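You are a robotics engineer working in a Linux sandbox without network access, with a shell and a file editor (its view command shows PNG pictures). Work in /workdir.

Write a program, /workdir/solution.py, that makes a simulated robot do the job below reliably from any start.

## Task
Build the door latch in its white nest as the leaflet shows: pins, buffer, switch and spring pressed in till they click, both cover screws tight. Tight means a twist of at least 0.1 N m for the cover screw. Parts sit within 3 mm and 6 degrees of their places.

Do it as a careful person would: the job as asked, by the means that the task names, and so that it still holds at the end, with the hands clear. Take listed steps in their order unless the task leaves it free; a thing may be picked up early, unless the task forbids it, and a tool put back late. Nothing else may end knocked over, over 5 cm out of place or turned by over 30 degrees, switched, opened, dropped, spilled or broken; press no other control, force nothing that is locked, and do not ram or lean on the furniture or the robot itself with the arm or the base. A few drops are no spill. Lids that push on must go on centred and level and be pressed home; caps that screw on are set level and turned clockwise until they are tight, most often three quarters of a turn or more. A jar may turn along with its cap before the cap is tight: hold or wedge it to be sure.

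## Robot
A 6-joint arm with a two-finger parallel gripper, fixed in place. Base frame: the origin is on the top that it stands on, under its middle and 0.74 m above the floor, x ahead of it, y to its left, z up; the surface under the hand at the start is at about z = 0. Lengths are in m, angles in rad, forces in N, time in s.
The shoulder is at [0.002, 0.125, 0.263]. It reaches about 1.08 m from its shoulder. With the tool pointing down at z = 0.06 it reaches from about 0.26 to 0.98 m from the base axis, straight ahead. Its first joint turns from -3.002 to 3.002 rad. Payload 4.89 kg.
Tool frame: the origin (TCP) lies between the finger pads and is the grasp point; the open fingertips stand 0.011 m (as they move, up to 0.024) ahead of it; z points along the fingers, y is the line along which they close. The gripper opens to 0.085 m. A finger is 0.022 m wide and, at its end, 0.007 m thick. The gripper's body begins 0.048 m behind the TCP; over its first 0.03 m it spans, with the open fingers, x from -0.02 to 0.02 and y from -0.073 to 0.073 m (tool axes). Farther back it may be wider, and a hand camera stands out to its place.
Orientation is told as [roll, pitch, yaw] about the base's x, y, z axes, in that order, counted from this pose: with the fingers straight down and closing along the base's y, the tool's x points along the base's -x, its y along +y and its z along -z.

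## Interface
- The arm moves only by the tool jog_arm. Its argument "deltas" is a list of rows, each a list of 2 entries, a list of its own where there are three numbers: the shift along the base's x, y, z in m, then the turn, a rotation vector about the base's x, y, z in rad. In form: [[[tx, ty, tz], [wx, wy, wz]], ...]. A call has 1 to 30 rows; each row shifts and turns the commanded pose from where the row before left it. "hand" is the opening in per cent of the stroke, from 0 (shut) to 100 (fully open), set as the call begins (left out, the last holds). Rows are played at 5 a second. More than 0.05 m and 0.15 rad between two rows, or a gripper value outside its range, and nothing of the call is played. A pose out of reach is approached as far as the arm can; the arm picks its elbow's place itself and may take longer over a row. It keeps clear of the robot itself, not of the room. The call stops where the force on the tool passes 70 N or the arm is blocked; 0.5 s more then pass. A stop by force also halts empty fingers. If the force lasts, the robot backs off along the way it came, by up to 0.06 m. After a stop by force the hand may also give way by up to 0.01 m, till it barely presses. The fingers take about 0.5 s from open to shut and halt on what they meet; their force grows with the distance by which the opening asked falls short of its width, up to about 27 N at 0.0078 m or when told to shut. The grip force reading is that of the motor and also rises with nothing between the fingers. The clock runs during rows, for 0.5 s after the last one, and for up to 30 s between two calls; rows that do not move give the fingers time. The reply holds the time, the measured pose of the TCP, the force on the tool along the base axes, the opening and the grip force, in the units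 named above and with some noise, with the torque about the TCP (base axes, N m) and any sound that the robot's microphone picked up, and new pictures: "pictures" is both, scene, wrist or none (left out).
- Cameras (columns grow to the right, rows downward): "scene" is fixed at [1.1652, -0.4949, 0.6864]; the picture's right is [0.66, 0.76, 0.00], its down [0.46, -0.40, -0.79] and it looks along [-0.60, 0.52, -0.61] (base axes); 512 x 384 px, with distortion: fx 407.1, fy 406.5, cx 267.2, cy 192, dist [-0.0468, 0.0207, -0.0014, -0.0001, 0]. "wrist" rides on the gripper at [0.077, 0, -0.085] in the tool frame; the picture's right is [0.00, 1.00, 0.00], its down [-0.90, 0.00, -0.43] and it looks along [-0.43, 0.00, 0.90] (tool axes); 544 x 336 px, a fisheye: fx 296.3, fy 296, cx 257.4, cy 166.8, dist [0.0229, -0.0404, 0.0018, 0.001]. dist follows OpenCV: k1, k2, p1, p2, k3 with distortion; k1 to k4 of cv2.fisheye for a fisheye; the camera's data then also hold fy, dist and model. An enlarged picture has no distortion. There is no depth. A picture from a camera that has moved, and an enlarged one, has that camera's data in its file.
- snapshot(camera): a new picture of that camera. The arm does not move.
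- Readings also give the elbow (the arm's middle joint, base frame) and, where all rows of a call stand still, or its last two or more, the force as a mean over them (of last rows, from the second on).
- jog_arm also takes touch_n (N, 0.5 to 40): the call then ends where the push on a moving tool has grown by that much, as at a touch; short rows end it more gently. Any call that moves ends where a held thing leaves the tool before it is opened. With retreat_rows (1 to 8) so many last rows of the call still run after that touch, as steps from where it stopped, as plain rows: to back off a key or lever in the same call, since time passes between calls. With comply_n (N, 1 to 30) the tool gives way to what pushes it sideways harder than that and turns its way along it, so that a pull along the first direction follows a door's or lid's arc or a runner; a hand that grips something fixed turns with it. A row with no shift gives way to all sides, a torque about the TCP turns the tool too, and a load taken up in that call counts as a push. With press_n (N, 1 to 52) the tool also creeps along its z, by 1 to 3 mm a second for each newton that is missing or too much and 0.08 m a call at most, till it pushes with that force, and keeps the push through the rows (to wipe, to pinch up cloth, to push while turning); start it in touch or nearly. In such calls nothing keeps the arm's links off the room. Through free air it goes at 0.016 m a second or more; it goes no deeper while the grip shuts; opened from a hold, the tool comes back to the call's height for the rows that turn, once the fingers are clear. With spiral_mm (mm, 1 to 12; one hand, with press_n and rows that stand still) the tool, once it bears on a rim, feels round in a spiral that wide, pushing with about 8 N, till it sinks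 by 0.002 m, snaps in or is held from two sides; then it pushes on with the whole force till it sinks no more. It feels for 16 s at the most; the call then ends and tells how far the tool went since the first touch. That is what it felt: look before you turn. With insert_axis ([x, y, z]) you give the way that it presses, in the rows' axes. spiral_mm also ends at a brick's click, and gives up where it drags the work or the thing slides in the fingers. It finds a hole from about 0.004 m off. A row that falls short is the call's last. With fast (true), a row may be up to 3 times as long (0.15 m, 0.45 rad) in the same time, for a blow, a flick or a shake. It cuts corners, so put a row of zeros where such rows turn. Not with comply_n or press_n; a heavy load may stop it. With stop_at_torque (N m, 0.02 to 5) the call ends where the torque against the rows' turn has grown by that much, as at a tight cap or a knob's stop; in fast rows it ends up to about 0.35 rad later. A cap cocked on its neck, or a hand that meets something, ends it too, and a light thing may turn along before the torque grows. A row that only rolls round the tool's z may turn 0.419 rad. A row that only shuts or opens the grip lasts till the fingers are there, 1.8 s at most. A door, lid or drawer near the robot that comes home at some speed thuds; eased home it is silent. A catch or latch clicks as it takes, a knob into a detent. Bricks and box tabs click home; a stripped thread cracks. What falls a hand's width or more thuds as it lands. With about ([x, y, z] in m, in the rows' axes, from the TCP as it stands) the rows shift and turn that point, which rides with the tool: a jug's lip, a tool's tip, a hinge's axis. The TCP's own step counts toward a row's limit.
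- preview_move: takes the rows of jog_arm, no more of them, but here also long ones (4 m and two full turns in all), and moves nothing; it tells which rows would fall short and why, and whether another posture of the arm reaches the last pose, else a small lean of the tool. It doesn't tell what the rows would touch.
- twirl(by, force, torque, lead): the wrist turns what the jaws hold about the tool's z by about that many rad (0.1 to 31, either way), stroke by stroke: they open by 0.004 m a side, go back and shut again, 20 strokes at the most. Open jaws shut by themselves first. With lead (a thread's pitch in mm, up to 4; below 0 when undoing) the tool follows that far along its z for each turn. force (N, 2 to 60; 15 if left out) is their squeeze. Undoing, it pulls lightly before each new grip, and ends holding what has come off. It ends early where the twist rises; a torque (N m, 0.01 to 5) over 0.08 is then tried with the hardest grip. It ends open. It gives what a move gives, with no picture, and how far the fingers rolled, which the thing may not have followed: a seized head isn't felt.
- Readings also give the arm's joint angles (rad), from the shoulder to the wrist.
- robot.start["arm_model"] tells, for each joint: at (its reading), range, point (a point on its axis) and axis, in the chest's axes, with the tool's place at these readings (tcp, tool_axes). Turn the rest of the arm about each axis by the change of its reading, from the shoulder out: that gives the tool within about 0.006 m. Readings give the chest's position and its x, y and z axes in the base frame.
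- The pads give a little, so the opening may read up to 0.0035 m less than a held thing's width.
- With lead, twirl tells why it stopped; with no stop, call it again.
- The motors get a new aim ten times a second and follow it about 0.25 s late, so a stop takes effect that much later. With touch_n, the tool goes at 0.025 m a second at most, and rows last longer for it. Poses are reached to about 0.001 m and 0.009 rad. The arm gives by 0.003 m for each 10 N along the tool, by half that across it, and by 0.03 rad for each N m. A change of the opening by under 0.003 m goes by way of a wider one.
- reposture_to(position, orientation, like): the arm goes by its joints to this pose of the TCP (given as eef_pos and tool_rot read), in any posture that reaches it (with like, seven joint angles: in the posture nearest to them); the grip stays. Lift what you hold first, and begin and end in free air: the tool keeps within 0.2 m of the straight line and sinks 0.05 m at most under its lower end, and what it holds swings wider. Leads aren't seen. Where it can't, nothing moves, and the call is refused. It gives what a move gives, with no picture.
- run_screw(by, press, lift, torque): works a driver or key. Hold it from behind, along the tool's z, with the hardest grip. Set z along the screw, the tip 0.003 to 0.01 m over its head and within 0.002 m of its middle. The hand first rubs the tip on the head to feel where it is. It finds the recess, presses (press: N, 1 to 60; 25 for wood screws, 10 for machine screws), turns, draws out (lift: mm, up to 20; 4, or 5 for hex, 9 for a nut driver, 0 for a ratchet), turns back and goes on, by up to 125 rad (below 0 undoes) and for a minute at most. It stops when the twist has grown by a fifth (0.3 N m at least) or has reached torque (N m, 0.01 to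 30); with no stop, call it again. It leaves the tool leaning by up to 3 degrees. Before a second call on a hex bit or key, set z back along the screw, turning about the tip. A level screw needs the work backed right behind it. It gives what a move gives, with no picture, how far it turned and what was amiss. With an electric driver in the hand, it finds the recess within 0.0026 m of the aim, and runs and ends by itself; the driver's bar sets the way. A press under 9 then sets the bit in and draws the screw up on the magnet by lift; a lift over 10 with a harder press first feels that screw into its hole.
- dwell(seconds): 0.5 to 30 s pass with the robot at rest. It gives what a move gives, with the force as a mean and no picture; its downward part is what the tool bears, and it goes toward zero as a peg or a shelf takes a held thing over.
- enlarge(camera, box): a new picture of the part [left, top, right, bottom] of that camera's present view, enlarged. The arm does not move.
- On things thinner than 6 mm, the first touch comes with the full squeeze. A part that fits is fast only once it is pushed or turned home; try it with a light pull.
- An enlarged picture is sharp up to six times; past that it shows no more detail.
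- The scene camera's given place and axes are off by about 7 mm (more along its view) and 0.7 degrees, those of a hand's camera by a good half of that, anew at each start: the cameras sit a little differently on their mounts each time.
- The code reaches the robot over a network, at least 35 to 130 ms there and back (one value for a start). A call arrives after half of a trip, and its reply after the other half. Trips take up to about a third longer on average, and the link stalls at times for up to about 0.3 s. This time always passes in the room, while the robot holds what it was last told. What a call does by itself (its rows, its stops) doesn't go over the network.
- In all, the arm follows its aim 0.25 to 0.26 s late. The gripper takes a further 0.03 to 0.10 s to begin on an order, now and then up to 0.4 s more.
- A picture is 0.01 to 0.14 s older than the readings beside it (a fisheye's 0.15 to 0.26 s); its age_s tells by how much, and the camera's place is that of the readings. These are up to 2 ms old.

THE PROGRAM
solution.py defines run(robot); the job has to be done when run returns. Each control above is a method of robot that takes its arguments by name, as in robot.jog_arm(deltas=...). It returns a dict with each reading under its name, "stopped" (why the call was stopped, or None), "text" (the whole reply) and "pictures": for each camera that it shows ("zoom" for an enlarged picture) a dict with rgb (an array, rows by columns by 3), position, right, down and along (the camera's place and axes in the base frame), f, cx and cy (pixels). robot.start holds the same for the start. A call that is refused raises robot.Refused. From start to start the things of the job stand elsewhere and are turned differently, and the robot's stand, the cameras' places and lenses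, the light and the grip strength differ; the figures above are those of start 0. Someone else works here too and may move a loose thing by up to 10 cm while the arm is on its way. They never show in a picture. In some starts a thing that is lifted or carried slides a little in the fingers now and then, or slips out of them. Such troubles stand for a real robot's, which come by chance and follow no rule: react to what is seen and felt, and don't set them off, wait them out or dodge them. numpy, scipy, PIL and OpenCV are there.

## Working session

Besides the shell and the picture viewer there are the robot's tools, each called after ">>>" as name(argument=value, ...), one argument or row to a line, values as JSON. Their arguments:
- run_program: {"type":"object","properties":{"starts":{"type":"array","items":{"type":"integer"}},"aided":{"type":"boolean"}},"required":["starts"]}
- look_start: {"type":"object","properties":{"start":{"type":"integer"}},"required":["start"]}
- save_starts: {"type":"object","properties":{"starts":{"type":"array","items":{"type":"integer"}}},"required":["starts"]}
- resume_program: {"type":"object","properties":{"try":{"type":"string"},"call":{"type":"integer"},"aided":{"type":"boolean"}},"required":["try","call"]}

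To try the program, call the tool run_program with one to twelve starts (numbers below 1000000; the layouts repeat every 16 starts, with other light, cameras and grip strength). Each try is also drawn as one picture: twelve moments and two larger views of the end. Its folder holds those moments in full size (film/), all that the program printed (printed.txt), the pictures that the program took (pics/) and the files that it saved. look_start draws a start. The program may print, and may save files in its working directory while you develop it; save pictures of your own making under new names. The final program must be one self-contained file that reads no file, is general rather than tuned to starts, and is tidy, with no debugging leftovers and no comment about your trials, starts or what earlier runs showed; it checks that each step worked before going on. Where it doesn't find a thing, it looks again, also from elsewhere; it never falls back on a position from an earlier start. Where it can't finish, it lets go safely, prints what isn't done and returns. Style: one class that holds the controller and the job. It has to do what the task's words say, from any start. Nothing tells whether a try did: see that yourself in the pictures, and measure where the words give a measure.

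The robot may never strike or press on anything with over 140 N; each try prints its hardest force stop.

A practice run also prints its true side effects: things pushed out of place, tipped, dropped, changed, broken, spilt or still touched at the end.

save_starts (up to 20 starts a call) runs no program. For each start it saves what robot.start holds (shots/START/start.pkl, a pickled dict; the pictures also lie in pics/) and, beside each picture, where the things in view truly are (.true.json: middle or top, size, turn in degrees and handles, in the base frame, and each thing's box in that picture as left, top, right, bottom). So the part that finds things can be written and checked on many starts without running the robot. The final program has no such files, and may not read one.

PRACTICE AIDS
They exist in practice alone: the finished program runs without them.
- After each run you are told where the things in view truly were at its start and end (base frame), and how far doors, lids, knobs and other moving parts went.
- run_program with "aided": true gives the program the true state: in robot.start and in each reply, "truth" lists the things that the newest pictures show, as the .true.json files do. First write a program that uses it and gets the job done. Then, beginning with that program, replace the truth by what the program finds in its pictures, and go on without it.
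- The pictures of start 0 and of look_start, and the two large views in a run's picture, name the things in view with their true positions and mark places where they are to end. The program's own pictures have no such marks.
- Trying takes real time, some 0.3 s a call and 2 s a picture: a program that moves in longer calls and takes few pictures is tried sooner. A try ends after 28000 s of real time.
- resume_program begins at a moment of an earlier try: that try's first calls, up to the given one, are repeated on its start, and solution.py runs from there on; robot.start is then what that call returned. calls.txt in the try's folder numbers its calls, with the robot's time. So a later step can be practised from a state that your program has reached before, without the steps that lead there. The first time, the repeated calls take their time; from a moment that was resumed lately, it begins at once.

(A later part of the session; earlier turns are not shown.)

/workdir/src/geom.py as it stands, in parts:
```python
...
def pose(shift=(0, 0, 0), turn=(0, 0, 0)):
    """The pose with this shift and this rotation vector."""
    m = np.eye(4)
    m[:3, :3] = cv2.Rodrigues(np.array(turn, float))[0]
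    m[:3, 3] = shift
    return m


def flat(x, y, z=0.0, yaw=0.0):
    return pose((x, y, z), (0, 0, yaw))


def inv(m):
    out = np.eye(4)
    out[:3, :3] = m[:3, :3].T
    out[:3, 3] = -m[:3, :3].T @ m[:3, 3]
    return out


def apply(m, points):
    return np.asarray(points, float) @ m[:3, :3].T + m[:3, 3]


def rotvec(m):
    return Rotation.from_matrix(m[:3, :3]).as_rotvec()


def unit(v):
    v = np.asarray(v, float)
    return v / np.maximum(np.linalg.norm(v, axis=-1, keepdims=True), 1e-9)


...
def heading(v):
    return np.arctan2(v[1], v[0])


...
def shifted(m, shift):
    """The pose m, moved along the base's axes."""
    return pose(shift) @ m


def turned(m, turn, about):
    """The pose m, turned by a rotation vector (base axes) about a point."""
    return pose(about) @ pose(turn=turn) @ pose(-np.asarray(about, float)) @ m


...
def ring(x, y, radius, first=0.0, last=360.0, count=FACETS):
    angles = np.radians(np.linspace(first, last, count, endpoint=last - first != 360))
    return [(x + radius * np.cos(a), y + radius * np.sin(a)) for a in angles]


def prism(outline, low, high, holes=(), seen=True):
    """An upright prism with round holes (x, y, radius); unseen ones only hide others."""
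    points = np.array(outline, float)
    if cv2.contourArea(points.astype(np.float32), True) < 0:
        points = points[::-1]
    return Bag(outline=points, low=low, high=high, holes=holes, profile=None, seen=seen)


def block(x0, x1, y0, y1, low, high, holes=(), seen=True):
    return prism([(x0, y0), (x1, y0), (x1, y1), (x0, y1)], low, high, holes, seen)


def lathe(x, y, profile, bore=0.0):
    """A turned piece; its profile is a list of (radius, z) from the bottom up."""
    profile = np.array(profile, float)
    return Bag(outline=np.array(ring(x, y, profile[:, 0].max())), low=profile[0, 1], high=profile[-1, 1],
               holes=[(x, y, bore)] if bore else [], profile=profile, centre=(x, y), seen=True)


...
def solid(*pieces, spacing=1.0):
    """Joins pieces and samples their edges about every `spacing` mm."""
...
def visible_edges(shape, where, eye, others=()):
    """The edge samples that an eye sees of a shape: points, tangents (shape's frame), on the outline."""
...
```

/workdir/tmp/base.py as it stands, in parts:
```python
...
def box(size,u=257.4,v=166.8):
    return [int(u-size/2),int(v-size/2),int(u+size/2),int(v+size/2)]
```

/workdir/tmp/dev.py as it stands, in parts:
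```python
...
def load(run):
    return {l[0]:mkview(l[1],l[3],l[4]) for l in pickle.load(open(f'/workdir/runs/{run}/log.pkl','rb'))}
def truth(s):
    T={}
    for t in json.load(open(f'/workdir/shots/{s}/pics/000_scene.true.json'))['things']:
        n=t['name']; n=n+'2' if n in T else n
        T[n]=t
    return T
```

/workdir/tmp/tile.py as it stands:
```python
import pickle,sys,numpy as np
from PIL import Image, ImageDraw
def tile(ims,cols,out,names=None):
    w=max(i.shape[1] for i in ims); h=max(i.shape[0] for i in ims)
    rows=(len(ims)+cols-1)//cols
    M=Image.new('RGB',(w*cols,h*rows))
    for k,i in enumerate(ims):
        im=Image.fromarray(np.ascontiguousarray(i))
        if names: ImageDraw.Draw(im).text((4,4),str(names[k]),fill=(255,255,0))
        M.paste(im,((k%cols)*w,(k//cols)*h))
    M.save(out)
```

View /workdir/tmp/a.png

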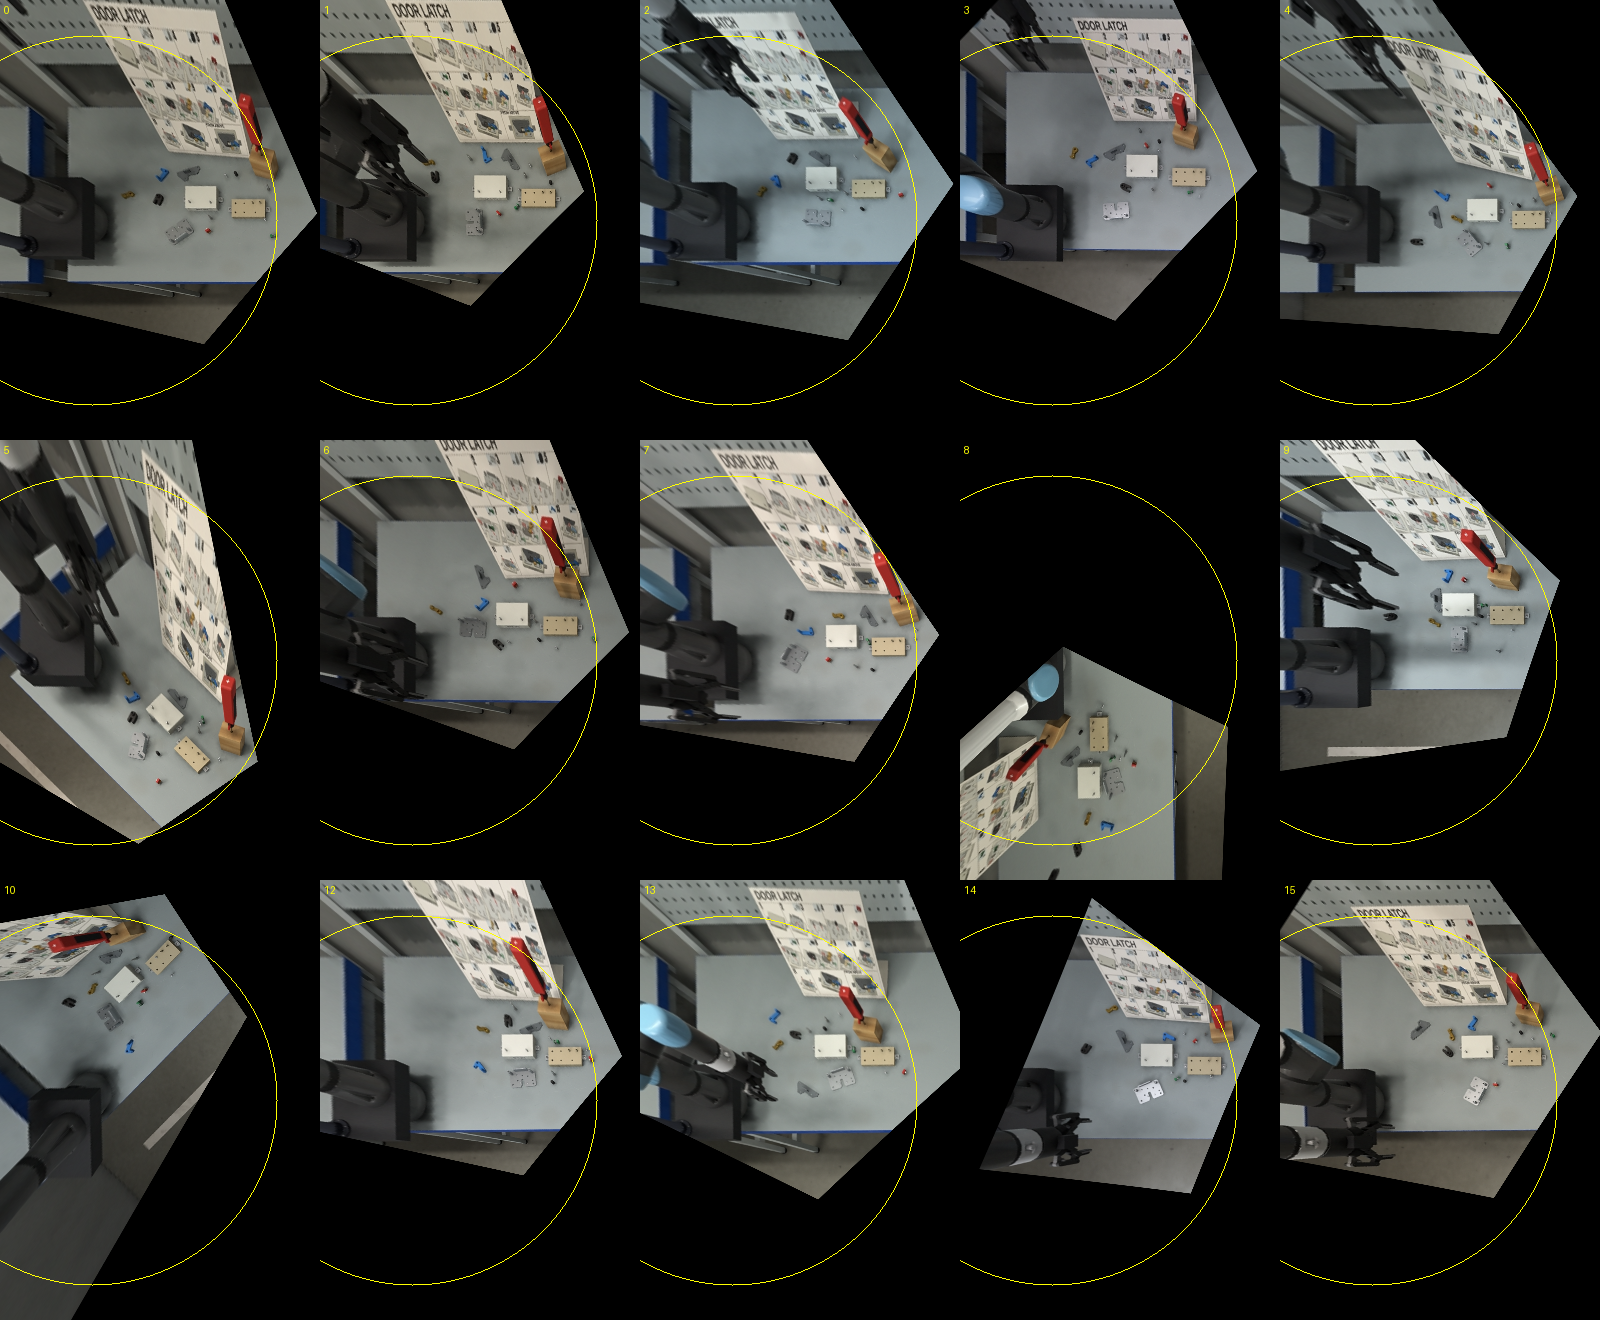

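```bash
cd /workdir; cat > src/vision.py <<'E'
from geom import *

# ---------------------------------------------------------------------------
# Pictures: projection, colours and the fit of a shape to a picture's edges.
# ---------------------------------------------------------------------------


def make_view(picture):
    """A picture with its camera; `img` is the square root of its light, which evens out contrast."""
    u, _, vt = np.linalg.svd(np.array([picture["right"], picture["down"], picture["along"]], float).T)
    cam = pose(np.array(picture["position"], float) * 1000)
    cam[:3, :3] = u @ vt
    rgb = np.ascontiguousarray(picture["rgb"], np.uint8)
    img = cv2.GaussianBlur(np.sqrt(rgb.astype(np.float32) + 8) * 16, (0, 0), 0.9)
    return Bag(rgb=rgb, img=img, cam=cam, f=np.array([picture["f"], picture.get("fy", picture["f"])]),
               c=np.array([picture["cx"], picture["cy"]]), model=picture.get("model"),
               dist=picture.get("dist"), tool=None, screens=[])


def project(view, points):
    local = apply(inv(view.cam), points)
    xy = local[..., :2] / np.maximum(local[..., 2:], 1.0)
    r = np.linalg.norm(xy, axis=-1, keepdims=True) + 1e-9
    if view.model == "fisheye":
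        t = np.arctan(r)
        xy = xy / r * t * (1 + sum(k * t ** (2 * i + 2) for i, k in enumerate(view.dist)))
    elif view.model == "radial":
        r = np.minimum(r, 1.2)
        xy = xy * (1 + view.dist[0] * r ** 2 + view.dist[1] * r ** 4)
    return xy * view.f + view.c


def on_plane(view, pixels, z):
    """Where the rays through these pixels of an enlarged picture meet the height z."""
    xy = (np.asarray(pixels, float) - view.c) / view.f
    rays = np.concatenate([xy, np.ones_like(xy[..., :1])], -1) @ view.cam[:3, :3].T
    return view.cam[:3, 3] + rays * (z - view.cam[2, 3]) / np.minimum(rays[..., 2:], -1e-3)


def pixels_per_mm(view, point):
    return view.f[0] / max(apply(inv(view.cam), point)[2], 1.0)


def in_picture(view, uv, margin=3):
    h, w = view.rgb.shape[:2]
    return (uv[..., 0] > margin) & (uv[..., 1] > margin) & (uv[..., 0] < w - 1 - margin) & (uv[..., 1] < h - 1 - margin)


def sample(image, uv):
    uv = uv.astype(np.float32)
    return cv2.remap(image, uv[..., 0], uv[..., 1], cv2.INTER_LINEAR, borderMode=cv2.BORDER_REPLICATE)


def plan_grid(origin, half_x, half_y, step):
    """Points in the x-y plane of the pose `origin`, as a picture's rows and columns."""
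    xs, ys = np.meshgrid(np.arange(-half_x, half_x + 1e-6, step), np.arange(-half_y, half_y + 1e-6, step))
    return apply(origin, np.dstack([xs, ys, np.zeros_like(xs)]))


def turned_boxes(image, length, width, angle):
    """The mean of an image over a turned box round each pixel, and over a rim round that box."""
    size = int(np.hypot(length, width) * 1.3) | 1
    inner, outer = np.zeros((2, size, size), np.float32)
    for kernel, grow in ((inner, -0.08 * width), (outer, 0.35 * width)):
        corners = cv2.boxPoints(((size // 2, size // 2), (length + grow, width + grow), np.degrees(angle)))
        cv2.fillConvexPoly(kernel, np.round(corners).astype(np.int32), 1.0)
    outer -= inner
    return cv2.filter2D(image, -1, inner / inner.sum()), cv2.filter2D(image, -1, outer / outer.sum())


def find_slab(measure, grid, length, width):
    """The pose of the box of this size that stands out most in a map, and by how much it does."""
    step = np.linalg.norm(grid[0, 1] - grid[0, 0])
    best = (-np.inf, None)
    for angle in np.radians(np.arange(0, 180, 7.5)):
        inner, outer = turned_boxes(measure, length / step, width / step, angle)
        spread = np.sqrt(np.maximum(turned_boxes(measure ** 2, length / step, width / step, angle)[0] - inner ** 2, 0))
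        score = inner - outer - spread
        i, j = np.unravel_index(score.argmax(), score.shape)
        if score[i, j] > best[0]:
            best = (score[i, j], flat(*grid[i, j, :2], yaw=angle + heading(grid[0, 1] - grid[0, 0])))
    return best
E
cat > tmp/sc1.py <<'E'
from dev import *
from vision import *
import time
S=[0,1,2,3,4,5,6,7,8,9,10,12,13,14,15]
out={}
for s in S:
    d=pickle.load(open(f'../shots/{s}/start.pkl','rb')); v=make_view(d['pictures']['scene']); t0=time.time()
    grid=plan_grid(flat(200,0,18),900,1100,6); uv=project(v,grid); ok=in_picture(v,uv)
    im=sample(v.rgb.astype(np.float32),uv); ref=np.median(im[ok],0); im[~ok]=ref
    white=np.log((im/ref).min(2)+0.1); white=np.maximum(white,np.percentile(white[ok],60)).astype(np.float32)
    rel=(im+10)/(ref+10); tan=np.log(rel[...,:2].mean(2)/rel[...,2]).astype(np.float32)
    a=find_slab(white,grid,156,110); b=find_slab(tan,grid,170,90)
    N=a[1]
    if apply(inv(N),b[1][:3,3])[0]<0: N=N@flat(0,0,0,np.pi)
    out[s]=N
    P=np.array([apply(inv(N),np.array(t['centre'])*1000) for t in truth(s).values() if t['centre'][2]<0.02])
    ex={t['name'][:8]:(apply(inv(N),np.array(t['centre'])*1000)[:2].round(),round(t['yaw']-np.degrees(heading(N[:,0])))) for t in truth(s).values() if t['centre'][2]>0.13}
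    print(s,round(a[0],2),N[:2,3],round(np.degrees(heading(N[:,0]))),round(b[0],2),apply(inv(N),b[1][:3,3])[:2],P.min(0)[:2].round(),P.max(0)[:2].round(),ex,round(time.time()-t0,1))
pickle.dump(out,open('nests.pkl','wb'))
E
cd tmp; python3 sc1.py
```

```text
0 0.31 [602. 112.] 180 0.32 [1302.   54.] [-356. -141.] [384. 180.] {'leaflet': (array([ -38., -333.]), -185)} 0.8
1 0.29 [452. 166.] 180 0.21 [942. 126.] [-293. -170.] [320. 164.] {} 0.8
2 0.22 [506. 214.] 0 0.25 [300. 114.] [-328. -186.] [392. 133.] {'electric': (array([307., 102.]), -32), 'leaflet': (array([-40., 315.]), 0)} 0.8
3 0.34 [506. 274.] 180 0.26 [ 924. -174.] [-282. -177.] [356. 227.] {'leaflet': (array([ -54., -327.]), -180)} 0.8
4 0.37 [608.  52.] 180 0.17 [1212.   72.] [-338. -146.] [366. 167.] {'leaflet': (array([ -65., -324.]), -194), 'electric': (array([-349.,  -92.]), -161)} 0.8
5 0.32 [ 422. -260.] -45 0.15 [246.073 -50.912] [-256. -259.] [364. 120.] {'electric': (array([359., 136.]), 27), 'leaflet': (array([-40., 343.]), 0)} 0.8
6 0.27 [560. 226.] 180 0.2 [ 918. -360.] [-391. -199.] [402. 164.] {} 0.8
7 0.29 [602. 118.] 180 0.17 [1254.   72.] [-373. -122.] [283. 164.] {} 0.8
8 0.21 [ 242. -614.] 90 0.18 [246. -54.] [-340. -212.] [385. 106.] {'electric': (array([296., 162.]), -22)} 0.8
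9 0.31 [488. 286.] 180 0.18 [912.  72.] [-270. -134.] [342. 244.] {'electric': (array([-252., -102.]), -188)} 0.8
10 0.39 [206. 580.] -135 0.24 [1247.336   76.368] [-325. -149.] [282. 238.] {'leaflet': (array([  -7., -339.]), 176)} 0.8
12 0.29 [584. 274.] 180 0.18 [900. -72.] [-378. -197.] [188. 185.] {} 0.8
13 0.3 [548. 274.] 0 0.22 [  96. -486.] [-291. -224.] [373. 162.] {} 0.8
14 0.29 [584. 226.] 0 0.18 [234. -54.] [-344. -187.] [285. 225.] {} 0.8
15 0.3 [584. 268.] 180 0.24 [ 918. -174.] [-392. -127.] [293. 216.] {} 0.8
```

```bash
cd /workdir; cat > src/parts.py <<'E'
from vision import *

# ---------------------------------------------------------------------------
# The kit.  Each part's frame is parallel to the latch's when the part is in place.
# ---------------------------------------------------------------------------

NEST_TOP = 17.8
PLATE = 3.9
DOWELS = ((-52, -28), (52, -30))
PIVOTS = ((-26, -8), (28, 10))
POSTS = ((-52, 28), (52, 28))
BUFFER_HOLE, SWITCH_HOLE, SPRING_HOLE = (0, 17), (-28, 23), (50, -14)


def kit_shapes():
    stub = [(1.9, 0), (2.7, 0.8), (2.7, 3.75)]
    plate = [(-65, -36), (-59, -42), (-14, -42), (-7, -31), (-7, -4), (0, 0), (7, -4), (7, -36), (12, -42),
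             (59, -42), (65, -36), (65, 36), (59, 42), (-59, 42), (-65, 36)]
    holes = ([(*p, 4.15) for p in DOWELS] + [(*p, 3.95) for p in PIVOTS]
             + [(*p, 3.1) for p in (BUFFER_HOLE, SWITCH_HOLE, SPRING_HOLE)])
    cover = [(-61, 33), (-58, 36), (58, 36), (61, 33), (61, 19), (40, -1), (20, -1), (12, 3), (-8, 3),
             (-17, -18), (-36, -18), (-61, 19)]
    claw = [(2, 15.8), (33, 15.8), (37.8, 11.8), (37.8, 5.2), (20, 5.2), (16.7, -1), (20, -7.2), (40.3, -7.2),
            (40.3, -14.8), (38.2, -16.8), (2, -16.8)] + ring(0, 0, 14.8, 250, 110, 11)
    pawl = [(-11.7, -4), (-11.6, -36.9), (-19.4, -36.9), (-19.4, -41), (-16.5, -44.6), (-3, -44.6), (0, -42),
            (0, -15.7)] + ring(0, 0, 10.8, -36, 160, 14)
    lever = [(-3.4, 9.3), (1.6, 9.6), (49.1, -15.4), (53.9, -20.3), (51.9, -28.2), (44, -31), (3.9, -12.9),
             (-1.1, -28.9), (-8.1, -30.8), (-12, -27.8), (-9.9, 0), (-8.1, 5.7)]
    return {
        "nest": solid(block(-78, 78, -55, 55, 0, NEST_TOP),
                      *[lathe(*p, [(3.95, NEST_TOP), (3.95, 26.7), (2, 29.6)]) for p in DOWELS],
                      block(-100, -78, -11.7, 11.7, 0, 3.5), block(78, 100, -11.7, 11.7, 0, 3.5), spacing=1.5),
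        "frame": solid(prism(plate, 0, PLATE, holes), block(-34, 34, 38.6, 42, PLATE, 20.1),
                       *[lathe(*p, [(6.5, PLATE), (6.5, 23)], 3.25) for p in POSTS],
                       *[lathe(*p, [(4, PLATE), (4, 5), (2.8, 5.8)]) for p in ((-13, -20), (22, -25))], spacing=1.3),
        "pin": solid(lathe(0, 0, [(2.8, 0), (3.8, 1), (3.8, 3.7), (7, 3.7), (7, 5.7), (5, 5.7), (5, 20.6),
                                  (3.55, 22.4), (3.55, 26.3), (2, 29.2)]), spacing=0.6),
        "buffer": solid(lathe(0, 0, stub + [(7.5, 3.75), (7.5, 15.75), (6, 17.75)]), spacing=0.6),
        "switch": solid(lathe(0, 0, stub), block(-10.75, 10.75, -4.75, 4.75, 3.8, 16.4),
                        block(-1.8, 3.8, -11.7, -4.75, 7.9, 13.4),
                        *[block(x - 1.4, x + 1.4, 4.75, 8.9, 8.7, 9.5) for x in (-7, 0, 7)], spacing=0.7),
        "spring": solid(lathe(0, 0, stub), block(-4.8, 4.8, -5.8, 5.8, 4.1, 15.8),
                        block(-21.4, -19.3, -5.8, 5.8, 4.7, 16), block(-19.3, -4.8, -4, 4, 6.3, 14.3, seen=False),
                        spacing=0.7),
        "claw": solid(prism(claw, 0, 9.85, [(0, 0, 5.35)]), lathe(0, 0, [(9, 9.85), (9, 16.1)], 5.35)),
        "pawl": solid(prism(pawl, 0, 9.85, [(0, 0, 5.45)]), lathe(-5.9, -24, [(2.5, 9.85), (2.5, 14.7), (1.2, 15.9)])),
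        "lever": solid(prism(lever, 0, 5.75, [(0, 0, 5.35), (-6, -24, 3.1)]),
                       lathe(46, -23.2, [(6, 5.75), (6, 18.7), (5.3, 19.6)])),
        "cover": solid(prism(cover, 0, 2.8, [(*p, 3.6) for p in POSTS] + [(*p, 4) for p in PIVOTS]),
                       block(-19.8, 11.8, 14.3, 19.8, 2.8, 16.6), spacing=1.3),
        "screw": solid(lathe(0, 0, [(2.2, 0), (2.9, 0.8), (2.9, 11), (5.5, 11), (5.5, 14), (4.3, 16)]), spacing=0.5),
    }
E
cat >> src/vision.py <<'E'


def find_edges(view, uv, normals, reach):
    """The offset along each normal of the likeliest edge within reach (pixels), and its strength."""
    steps = np.arange(-int(reach) - 2, int(reach) + 3)
    line = uv[:, None] + normals[:, None] * steps[:, None]
    aside = normals[:, None, ::-1] * (2, -2)
    profile = (sample(view.img, line) + sample(view.img, line + aside) + sample(view.img, line - aside)) / 3
    slope = np.linalg.norm(profile[:, 2:] - profile[:, :-2], axis=2) / 2
    peaks = (slope[:, 1:-1] >= slope[:, :-2]) & (slope[:, 1:-1] > slope[:, 2:])
    merit = peaks * np.sqrt(slope[:, 1:-1]) * np.exp(-0.5 * (steps[2:-2] / (0.6 * reach)) ** 2)
    rows, best = np.arange(len(uv)), merit.argmax(1) + 1
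    a, b, c = slope[rows, best - 1], slope[rows, best], slope[rows, best + 1]
    offset = steps[best + 1] + np.clip(0.5 * (a - c) / np.minimum(a - 2 * b + c, -1e-6), -0.5, 0.5)
    along = np.linalg.norm(sample(view.img, (uv + normals * offset[:, None])[:, None] + aside / 2)
                           - sample(view.img, (uv + normals * offset[:, None])[:, None] - aside / 2), axis=2)[:, 0] / 2
    return offset, np.maximum(b - along, 0) * (merit.max(1) > 0)


def edge_terms(view, shape, where, reach, others=()):
    """For each visible edge sample: its place, its misfit in mm, the misfit's gradient and its weight."""
    points, tangents, outline = visible_edges(shape, where, view.cam[:3, 3], [*others, *view.screens])
    points = apply(where, points)
    uv = project(view, points)
    run = project(view, points + 0.3 * tangents @ where[:3, :3].T) - uv
    scale = pixels_per_mm(view, apply(where, shape.middle))
    keep = in_picture(view, uv) & (np.linalg.norm(run, axis=1) > 0.05 * scale)
    if keep.sum() < 8:
        return None
    points, uv, normals, outline = points[keep], uv[keep], unit(run[keep])[:, ::-1] * (-1, 1), outline[keep]
    reach_px = max(2.5, reach * scale)
    offset, strength = find_edges(view, uv, normals, reach_px)
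    gradient = np.stack([np.sum((project(view, points + step) - uv) * normals, 1) for step in np.eye(3) * 0.1], 1) * 10
    clear = np.clip((strength - 0.7) / 3, 0, 1)
    weight = clear * np.where(outline, 1, 0.5) / (1 + (offset / (0.4 * reach_px)) ** 2) ** 2
    noise = max(0.8, 0.15 * scale) / scale
    agrees = np.clip((strength - 0.5) / 1.5, 0, 1) * (np.abs(offset) < max(1.3, 0.4 * scale))
    return Bag(points=points, misfit=offset / scale, gradient=gradient / scale, agrees=agrees, outline=outline,
               weight=weight / noise ** 2 * min(1, 60 / len(weight)))


def motion_terms(terms, axes):
    """How the misfits change with a small shift and turn in the frame `axes`."""
    rotation = axes[:3, :3]
    return np.hstack([terms.gradient @ rotation, np.cross(terms.points - axes[:3, 3], terms.gradient) @ rotation])


def nudge(where, axes, step):
    return axes @ pose(step[:3], step[3:]) @ inv(axes) @ where


def fit(shape, where, views, slack, reaches=(2, 1.5, 1, 0.7, 0.5, 0.5), axes=None, others=(), anchor=None):
    """Moves a shape onto the pictures' edges; gives its pose and the share of its edges that agree.

    `slack` tells how far it may shift along and turn about the `axes` (the base's if none) from `anchor`."""
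    anchor = where if anchor is None else anchor
    frame = np.eye(4) if axes is None else axes.copy()
    stiffness = 1 / np.square(slack)
    found = []
    for reach in reaches:
        frame[:3, 3] = apply(where, shape.middle)
        away = np.r_[frame[:3, 3] - apply(anchor, shape.middle), rotvec(where @ inv(anchor))]
        normal, rhs = np.diag(stiffness), -stiffness * (away.reshape(2, 3) @ frame[:3, :3]).ravel()
        found = [t for t in (edge_terms(view, shape, where, reach, others) for view in views) if t]
        for terms in found:
            jacobian = motion_terms(terms, frame)
            normal += jacobian.T @ (jacobian * terms.weight[:, None])
            rhs += jacobian.T @ (terms.weight * terms.misfit)
        where = nudge(where, frame, np.linalg.solve(normal, rhs))
    if not found:
        return where, 0.0
    counts = np.concatenate([np.where(t.outline, 1, 0.4) for t in found])
    return where, float(np.concatenate([t.agrees for t in found]) @ counts / counts.sum())
E
cat > src/ctrl.py <<'E'
from parts import *

FINGERS_DOWN = np.diag([-1.0, 1.0, -1.0, 1.0])
UP = np.array([0.0, 0.0, 1.0])
STILL = [[0, 0, 0], [0, 0, 0]]
STROKE = 85.0


class LatchBuilder:
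    """Drives the arm and builds the latch."""

    def __init__(self, robot):
        self.robot = robot
        self.shapes = kit_shapes()
        self.note(robot.start)
        self.measure_arm(robot.start)
        self.hand_picture = make_view(robot.start["pictures"]["wrist"])
        self.given_mount = inv(self.tool) @ self.hand_picture.cam
        self.mount = self.given_mount.copy()
        self.opening = STROKE

    # ----- readings and kinematics -----

    def note(self, reply):
        """Takes the readings of a reply over."""
        self.reply = reply
        self.tool = pose(np.array(reply["eef_pos"]) * 1000)
        self.tool[:3, :3] = Rotation.from_euler("xyz", reply["tool_rot"]).as_matrix() @ FINGERS_DOWN[:3, :3]
        self.force = np.array(reply["ft_force"], float)
        self.width = reply["width"] * 1000
        return reply

    def measure_arm(self, start):
        """The lengths of the arm's links, from its model."""
        model = start["arm_model"]
        points = np.array(model["point"]) * 1000 + np.array(start["chest position"]) * 1000
        tcp = (np.array(model["tcp"]) + start["chest position"]) * 1000
        side, out, down = np.array(model["axis"][1]), -np.array(model["axis"][5]), np.array(model["axis"][6])

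        def across(v):
            return np.linalg.norm(v - (v @ side) * side)

        self.arm = Bag(foot=points[0], offset=(points[6] - points[0]) @ side, upper=across(points[3] - points[1]),
                       fore=across(points[4] - points[3]), wrist=(points[6] - points[4]) @ out,
                       hand=(tcp - points[4]) @ down, sides=(points[[1, 3, 4]] - points[0]) @ side)

    def posture(self, tool):
        """The arm, elbow up, with its tool at this pose; None where it does not reach."""
        arm = self.arm
        wrist = tool[:3, 3] - arm.hand * tool[:3, 2]
        radius = np.linalg.norm((wrist - arm.foot)[:2])
        if radius < arm.offset + 20:
            return None
        swing = heading(wrist - arm.foot) - np.arcsin(arm.offset / radius)
        out, side = np.array([np.cos(swing), np.sin(swing), 0]), np.array([-np.sin(swing), np.cos(swing), 0])
        link = unit(np.cross(tool[:3, 2], side))
        knuckle = wrist - arm.wrist * link
        r, h = (knuckle - arm.foot) @ out, knuckle[2] - arm.foot[2]
        span = np.hypot(r, h)
        if not 110 < span < arm.upper + arm.fore - 6:
            return None
        rise = np.arctan2(h, r) + np.arccos((arm.upper ** 2 + span ** 2 - arm.fore ** 2) / (2 * arm.upper * span))
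        elbow = arm.foot + arm.upper * (np.cos(rise) * out + np.sin(rise) * UP)
        roll = np.arctan2(np.cross(-link, tool[:3, 0]) @ tool[:3, 2], -link @ tool[:3, 0])
        return Bag(swing=swing, roll=roll, span=span, elbow=elbow, knuckle=knuckle, wrist=wrist, side=side)

    # ----- moving -----

    def jog(self, goals, settle=0, **options):
        """Plays a list of tool poses, each within one row's limits of the one before."""
        rows, last = [], self.tool
        for goal in goals:
            rows.append([((goal[:3, 3] - last[:3, 3]) / 1000).tolist(), rotvec(goal @ inv(last)).tolist()])
            last = goal
        rows += [STILL] * settle
        for first in range(0, len(rows), 30):
            self.note(self.robot.jog_arm(deltas=rows[first:first + 30], hand=self.opening / STROKE * 100, **options))
            if self.reply["stopped"] or "out of reach" in self.reply["text"]:
                return False
        return True

    @staticmethod
    def line(start, goal, step=48.0):
        """Poses along the straight way from start to goal."""
        shift, turn = goal[:3, 3] - start[:3, 3], rotvec(goal @ inv(start))
        count = int(np.ceil(max(np.linalg.norm(shift) / step, np.linalg.norm(turn) / 0.145, 1)))
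        return [shifted(turned(start, turn * k / count, start[:3, 3]), shift * k / count) for k in range(1, count + 1)]

    def arc(self, start, goal):
        """Poses from start to goal that swing round the robot's foot and keep the wrist within its range."""
        foot = self.arm.foot * (1, 1, 0)
        ends = []
        for tool in (start, goal):
            state = self.posture(tool)
            roll = state.roll if state else self.reply["joint angles"][-1]
            azimuth = heading(tool[:3, 3] - foot)
            local = flat(0, 0, 0, -azimuth) @ shifted(tool, -foot) @ flat(0, 0, 0, -roll)
            ends.append((azimuth, roll, local))
        (a0, r0, l0), (a1, r1, l1) = ends
        shift, turn = l1[:3, 3] - l0[:3, 3], rotvec(l1 @ inv(l0))
        for count in range(1, 200):
            goals = [shifted(flat(0, 0, 0, a0 + (a1 - a0) * s) @ shifted(turned(l0, turn * s, l0[:3, 3]), shift * s)
                             @ flat(0, 0, 0, r0 + (r1 - r0) * s), foot) for s in np.linspace(0, 1, count + 1)]
            if all(len(self.line(a, b)) == 1 for a, b in zip(goals, goals[1:])):
                return goals[1:]

    # ----- looking -----

    def look(self, points, margin=8.0):
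        """An enlarged picture of the hand camera that holds these points."""
        self.hand_picture.cam = self.tool @ self.mount
        uv = project(self.hand_picture, points)
        pad = margin * pixels_per_mm(self.hand_picture, np.mean(points, 0))
        h, w = self.hand_picture.rgb.shape[:2]
        half = np.clip(np.ptp(uv, axis=0).max() / 2 + pad, 40, h / 2 - 1)
        centre = np.clip((uv.min(0) + uv.max(0)) / 2, half, (w - 1 - half, h - 1 - half))
        box = np.round(np.r_[centre - half, centre + half]).astype(int).tolist()
        reply = self.robot.enlarge(camera="wrist", box=box)
        view = make_view(reply["pictures"]["zoom"])
        view.tool = view.cam @ inv(self.given_mount)
        view.tool[:3, 3] = self.tool[:3, 3]
        view.cam = view.tool @ self.mount
        return view

    def aim(self, target, distance, azimuth, tilt, rise=0.0):
        """The tool's pose from which the camera sees a point `tilt` off the vertical, `rise` above its middle."""
        along = self.mount[:3, 2]
        squint = np.arctan2(-along[0], along[2]) - rise
        tool = flat(0, 0, 0, azimuth) @ pose(turn=(0, squint - tilt, 0)) @ FINGERS_DOWN
        ray = np.array([np.cos(azimuth) * np.sin(tilt), np.sin(azimuth) * np.sin(tilt), -np.cos(tilt)])
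        return shifted(tool, np.asarray(target) - distance * ray - apply(tool, self.mount[:3, 3]))

    def find_nest_from_afar(self, picture):
        view = make_view(picture)
        grid = plan_grid(flat(200, 0, NEST_TOP), 900, 1100, 6)
        uv = project(view, grid)
        seen = in_picture(view, uv)
        colours = sample(view.rgb.astype(np.float32), uv)
        white = np.log((colours / np.median(colours[seen], 0)).min(2) + 0.1)
        white = np.where(seen, np.maximum(white, np.percentile(white[seen], 60)), 0).astype(np.float32)
        return find_slab(white, grid, 156, 110)
E
cat > build.py <<'E'
import sys,re
out=[]
for f in sys.argv[1:]:
    s=open(f).read()
    s=re.sub(r'^from (geom|vision|parts|ctrl|dev) import \*\n','',s,flags=re.M)
    out.append(s.strip('\n'))
open('solution.py','w').write('\n\n\n'.join(out)+'\n')
E
cat > src/x_survey.py <<'E'
import pickle,time
def run(robot):
    t0=time.time()
    b=LatchBuilder(robot); log={'start':robot.start,'mount':b.mount,'cal':[],'survey':[]}
    print(b.arm)
    def slim(v): return Bag(**{k:x for k,x in vars(v).items() if k!='img'})
    sc,N=b.find_nest_from_afar(robot.start['pictures']['scene'])
    def go(T):
        ok=b.jog(b.arc(b.tool,T),settle=3)
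        if not ok: print('short',T[:3,3],b.reply['text'].split('\n')[9:11])
    b.jog(b.line(b.tool,shifted(b.tool,(0,0,max(0,330-b.tool[2,3])))))
    c=apply(N,(0,0,NEST_TOP)); az=heading(c-b.arm.foot)
    go(b.aim(c,420,az,0.05,0.2))
    v=b.look(apply(N,[(-110,-110,18),(110,110,18),(-110,110,18),(110,-110,18)])); log['first']=slim(v)
    log['wide']=robot.snapshot(camera='wrist')['pictures']['wrist']
    res=[fit(b.shapes['nest'],N@flat(0,0,0,a),[v],(30,30,1e-3,1e-5,1e-5,0.3),(20,20,15,10,6,4,3,2,1.5,1.5)) for a in (0,np.pi)]
    print([(r[0][:3,3].round(1),round(r[1],2)) for r in res])
    N=max(res,key=lambda r:r[1])[0]; log['nest']=N
    for x,y in [(-330,110),(-110,110),(110,110),(330,110),(330,-140),(110,-140),(-110,-140),(-330,-140)]:
        c=apply(N,(x,y,0)); a=heading(c-b.arm.foot); r=np.linalg.norm((c-b.arm.foot)[:2])
        opts=[(a+da,tl) for tl in (0.05,0.2,0.35,0.5) for da in (0,1.5,-1.5,2.6)]
        for a,tl in opts:
            T=b.aim(c,430 if tl<0.3 else 460,a,tl,0.2); s=b.posture(T)
            if s and 330<s.span<790 and np.linalg.norm((T[:3,3]-b.arm.foot)[:2])>330: break
        go(T)
        b.hand_picture.cam=b.tool@b.mount; uv=project(b.hand_picture,c)
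        v=b.look([c],margin=150); log['survey'].append(slim(v))
    c=apply(N,(0,-15,NEST_TOP))
    go(b.aim(c,420,az,0.05,0.2))
    for da,d,tl in [(0,230,0.35),(1.4,200,0.35),(-1.4,200,0.35)]:
        go(b.aim(c,d,az+da,tl,0.1))
        log['cal'].append(slim(b.look(apply(N,[(x,y,18) for x in (-78,78) for y in (-55,55)]),0)))
    go(b.aim(c,420,az,0.05,0.2))
    pickle.dump(log,open('log.pkl','wb')); print('time',time.time()-t0)
E
python3 build.py src/geom.py src/vision.py src/parts.py src/ctrl.py src/x_survey.py; python3 -c "
import solution as S,pickle,numpy as np,time
class R: start=pickle.load(open('shots/0/start.pkl','rb'))
t=time.time();b=S.LatchBuilder(R);print(time.time()-t,b.arm,b.posture(b.tool),b.mount)
print(len(b.arc(b.tool,b.aim((600,100,18),420,0.2,0.05,0.2))),b.aim((600,100,18),420,0.2,0.05,0.2))
"
```

```text
0.3112046718597412 namespace(foot=array([ 6.020e+01, -1.000e-01,  2.629e+02]), offset=np.float64(134.00893999999997), upper=np.float64(425.0683842163629), fore=np.float64(392.04863915106364), wrist=np.float64(99.98454), hand=np.float64(242.09818), sides=array([138.02812,   7.03174,   6.96436])) namespace(swing=np.float64(0.4347610865452525), roll=np.float64(0.4347603225245018), span=np.float64(441.69893527831863), elbow=array([  1.29639027, -27.45461127, 682.97763719]), knuckle=array([286.80129729, 252.88720835, 575.47906184]), wrist=array([377.48419604, 295.        , 575.2976958 ]), side=array([-0.42119373,  0.9069707 ,  0.        ])) [[-1.47230298e-03 -9.01767252e-01 -4.32219453e-01  7.73698455e+01]
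 [ 9.99998456e-01 -1.74220822e-03  2.28508014e-04 -2.00000000e-01]
 [-9.59077328e-04 -4.32218450e-01  9.01768425e-01 -8.48454301e+01]
 [ 0.00000000e+00  0.00000000e+00  0.00000000e+00  1.00000000e+00]]
8 [[-9.61119399e-01 -1.98669331e-01 -1.91781117e-01  6.37477351e+02]
 [-1.94828548e-01  9.80066578e-01 -3.88759571e-02  1.07801103e+02]
 [ 1.95681724e-01  0.00000000e+00 -9.80667458e-01  3.39130092e+02]
 [ 0.00000000e+00  0.00000000e+00  0.00000000e+00  1.00000000e+00]]
```

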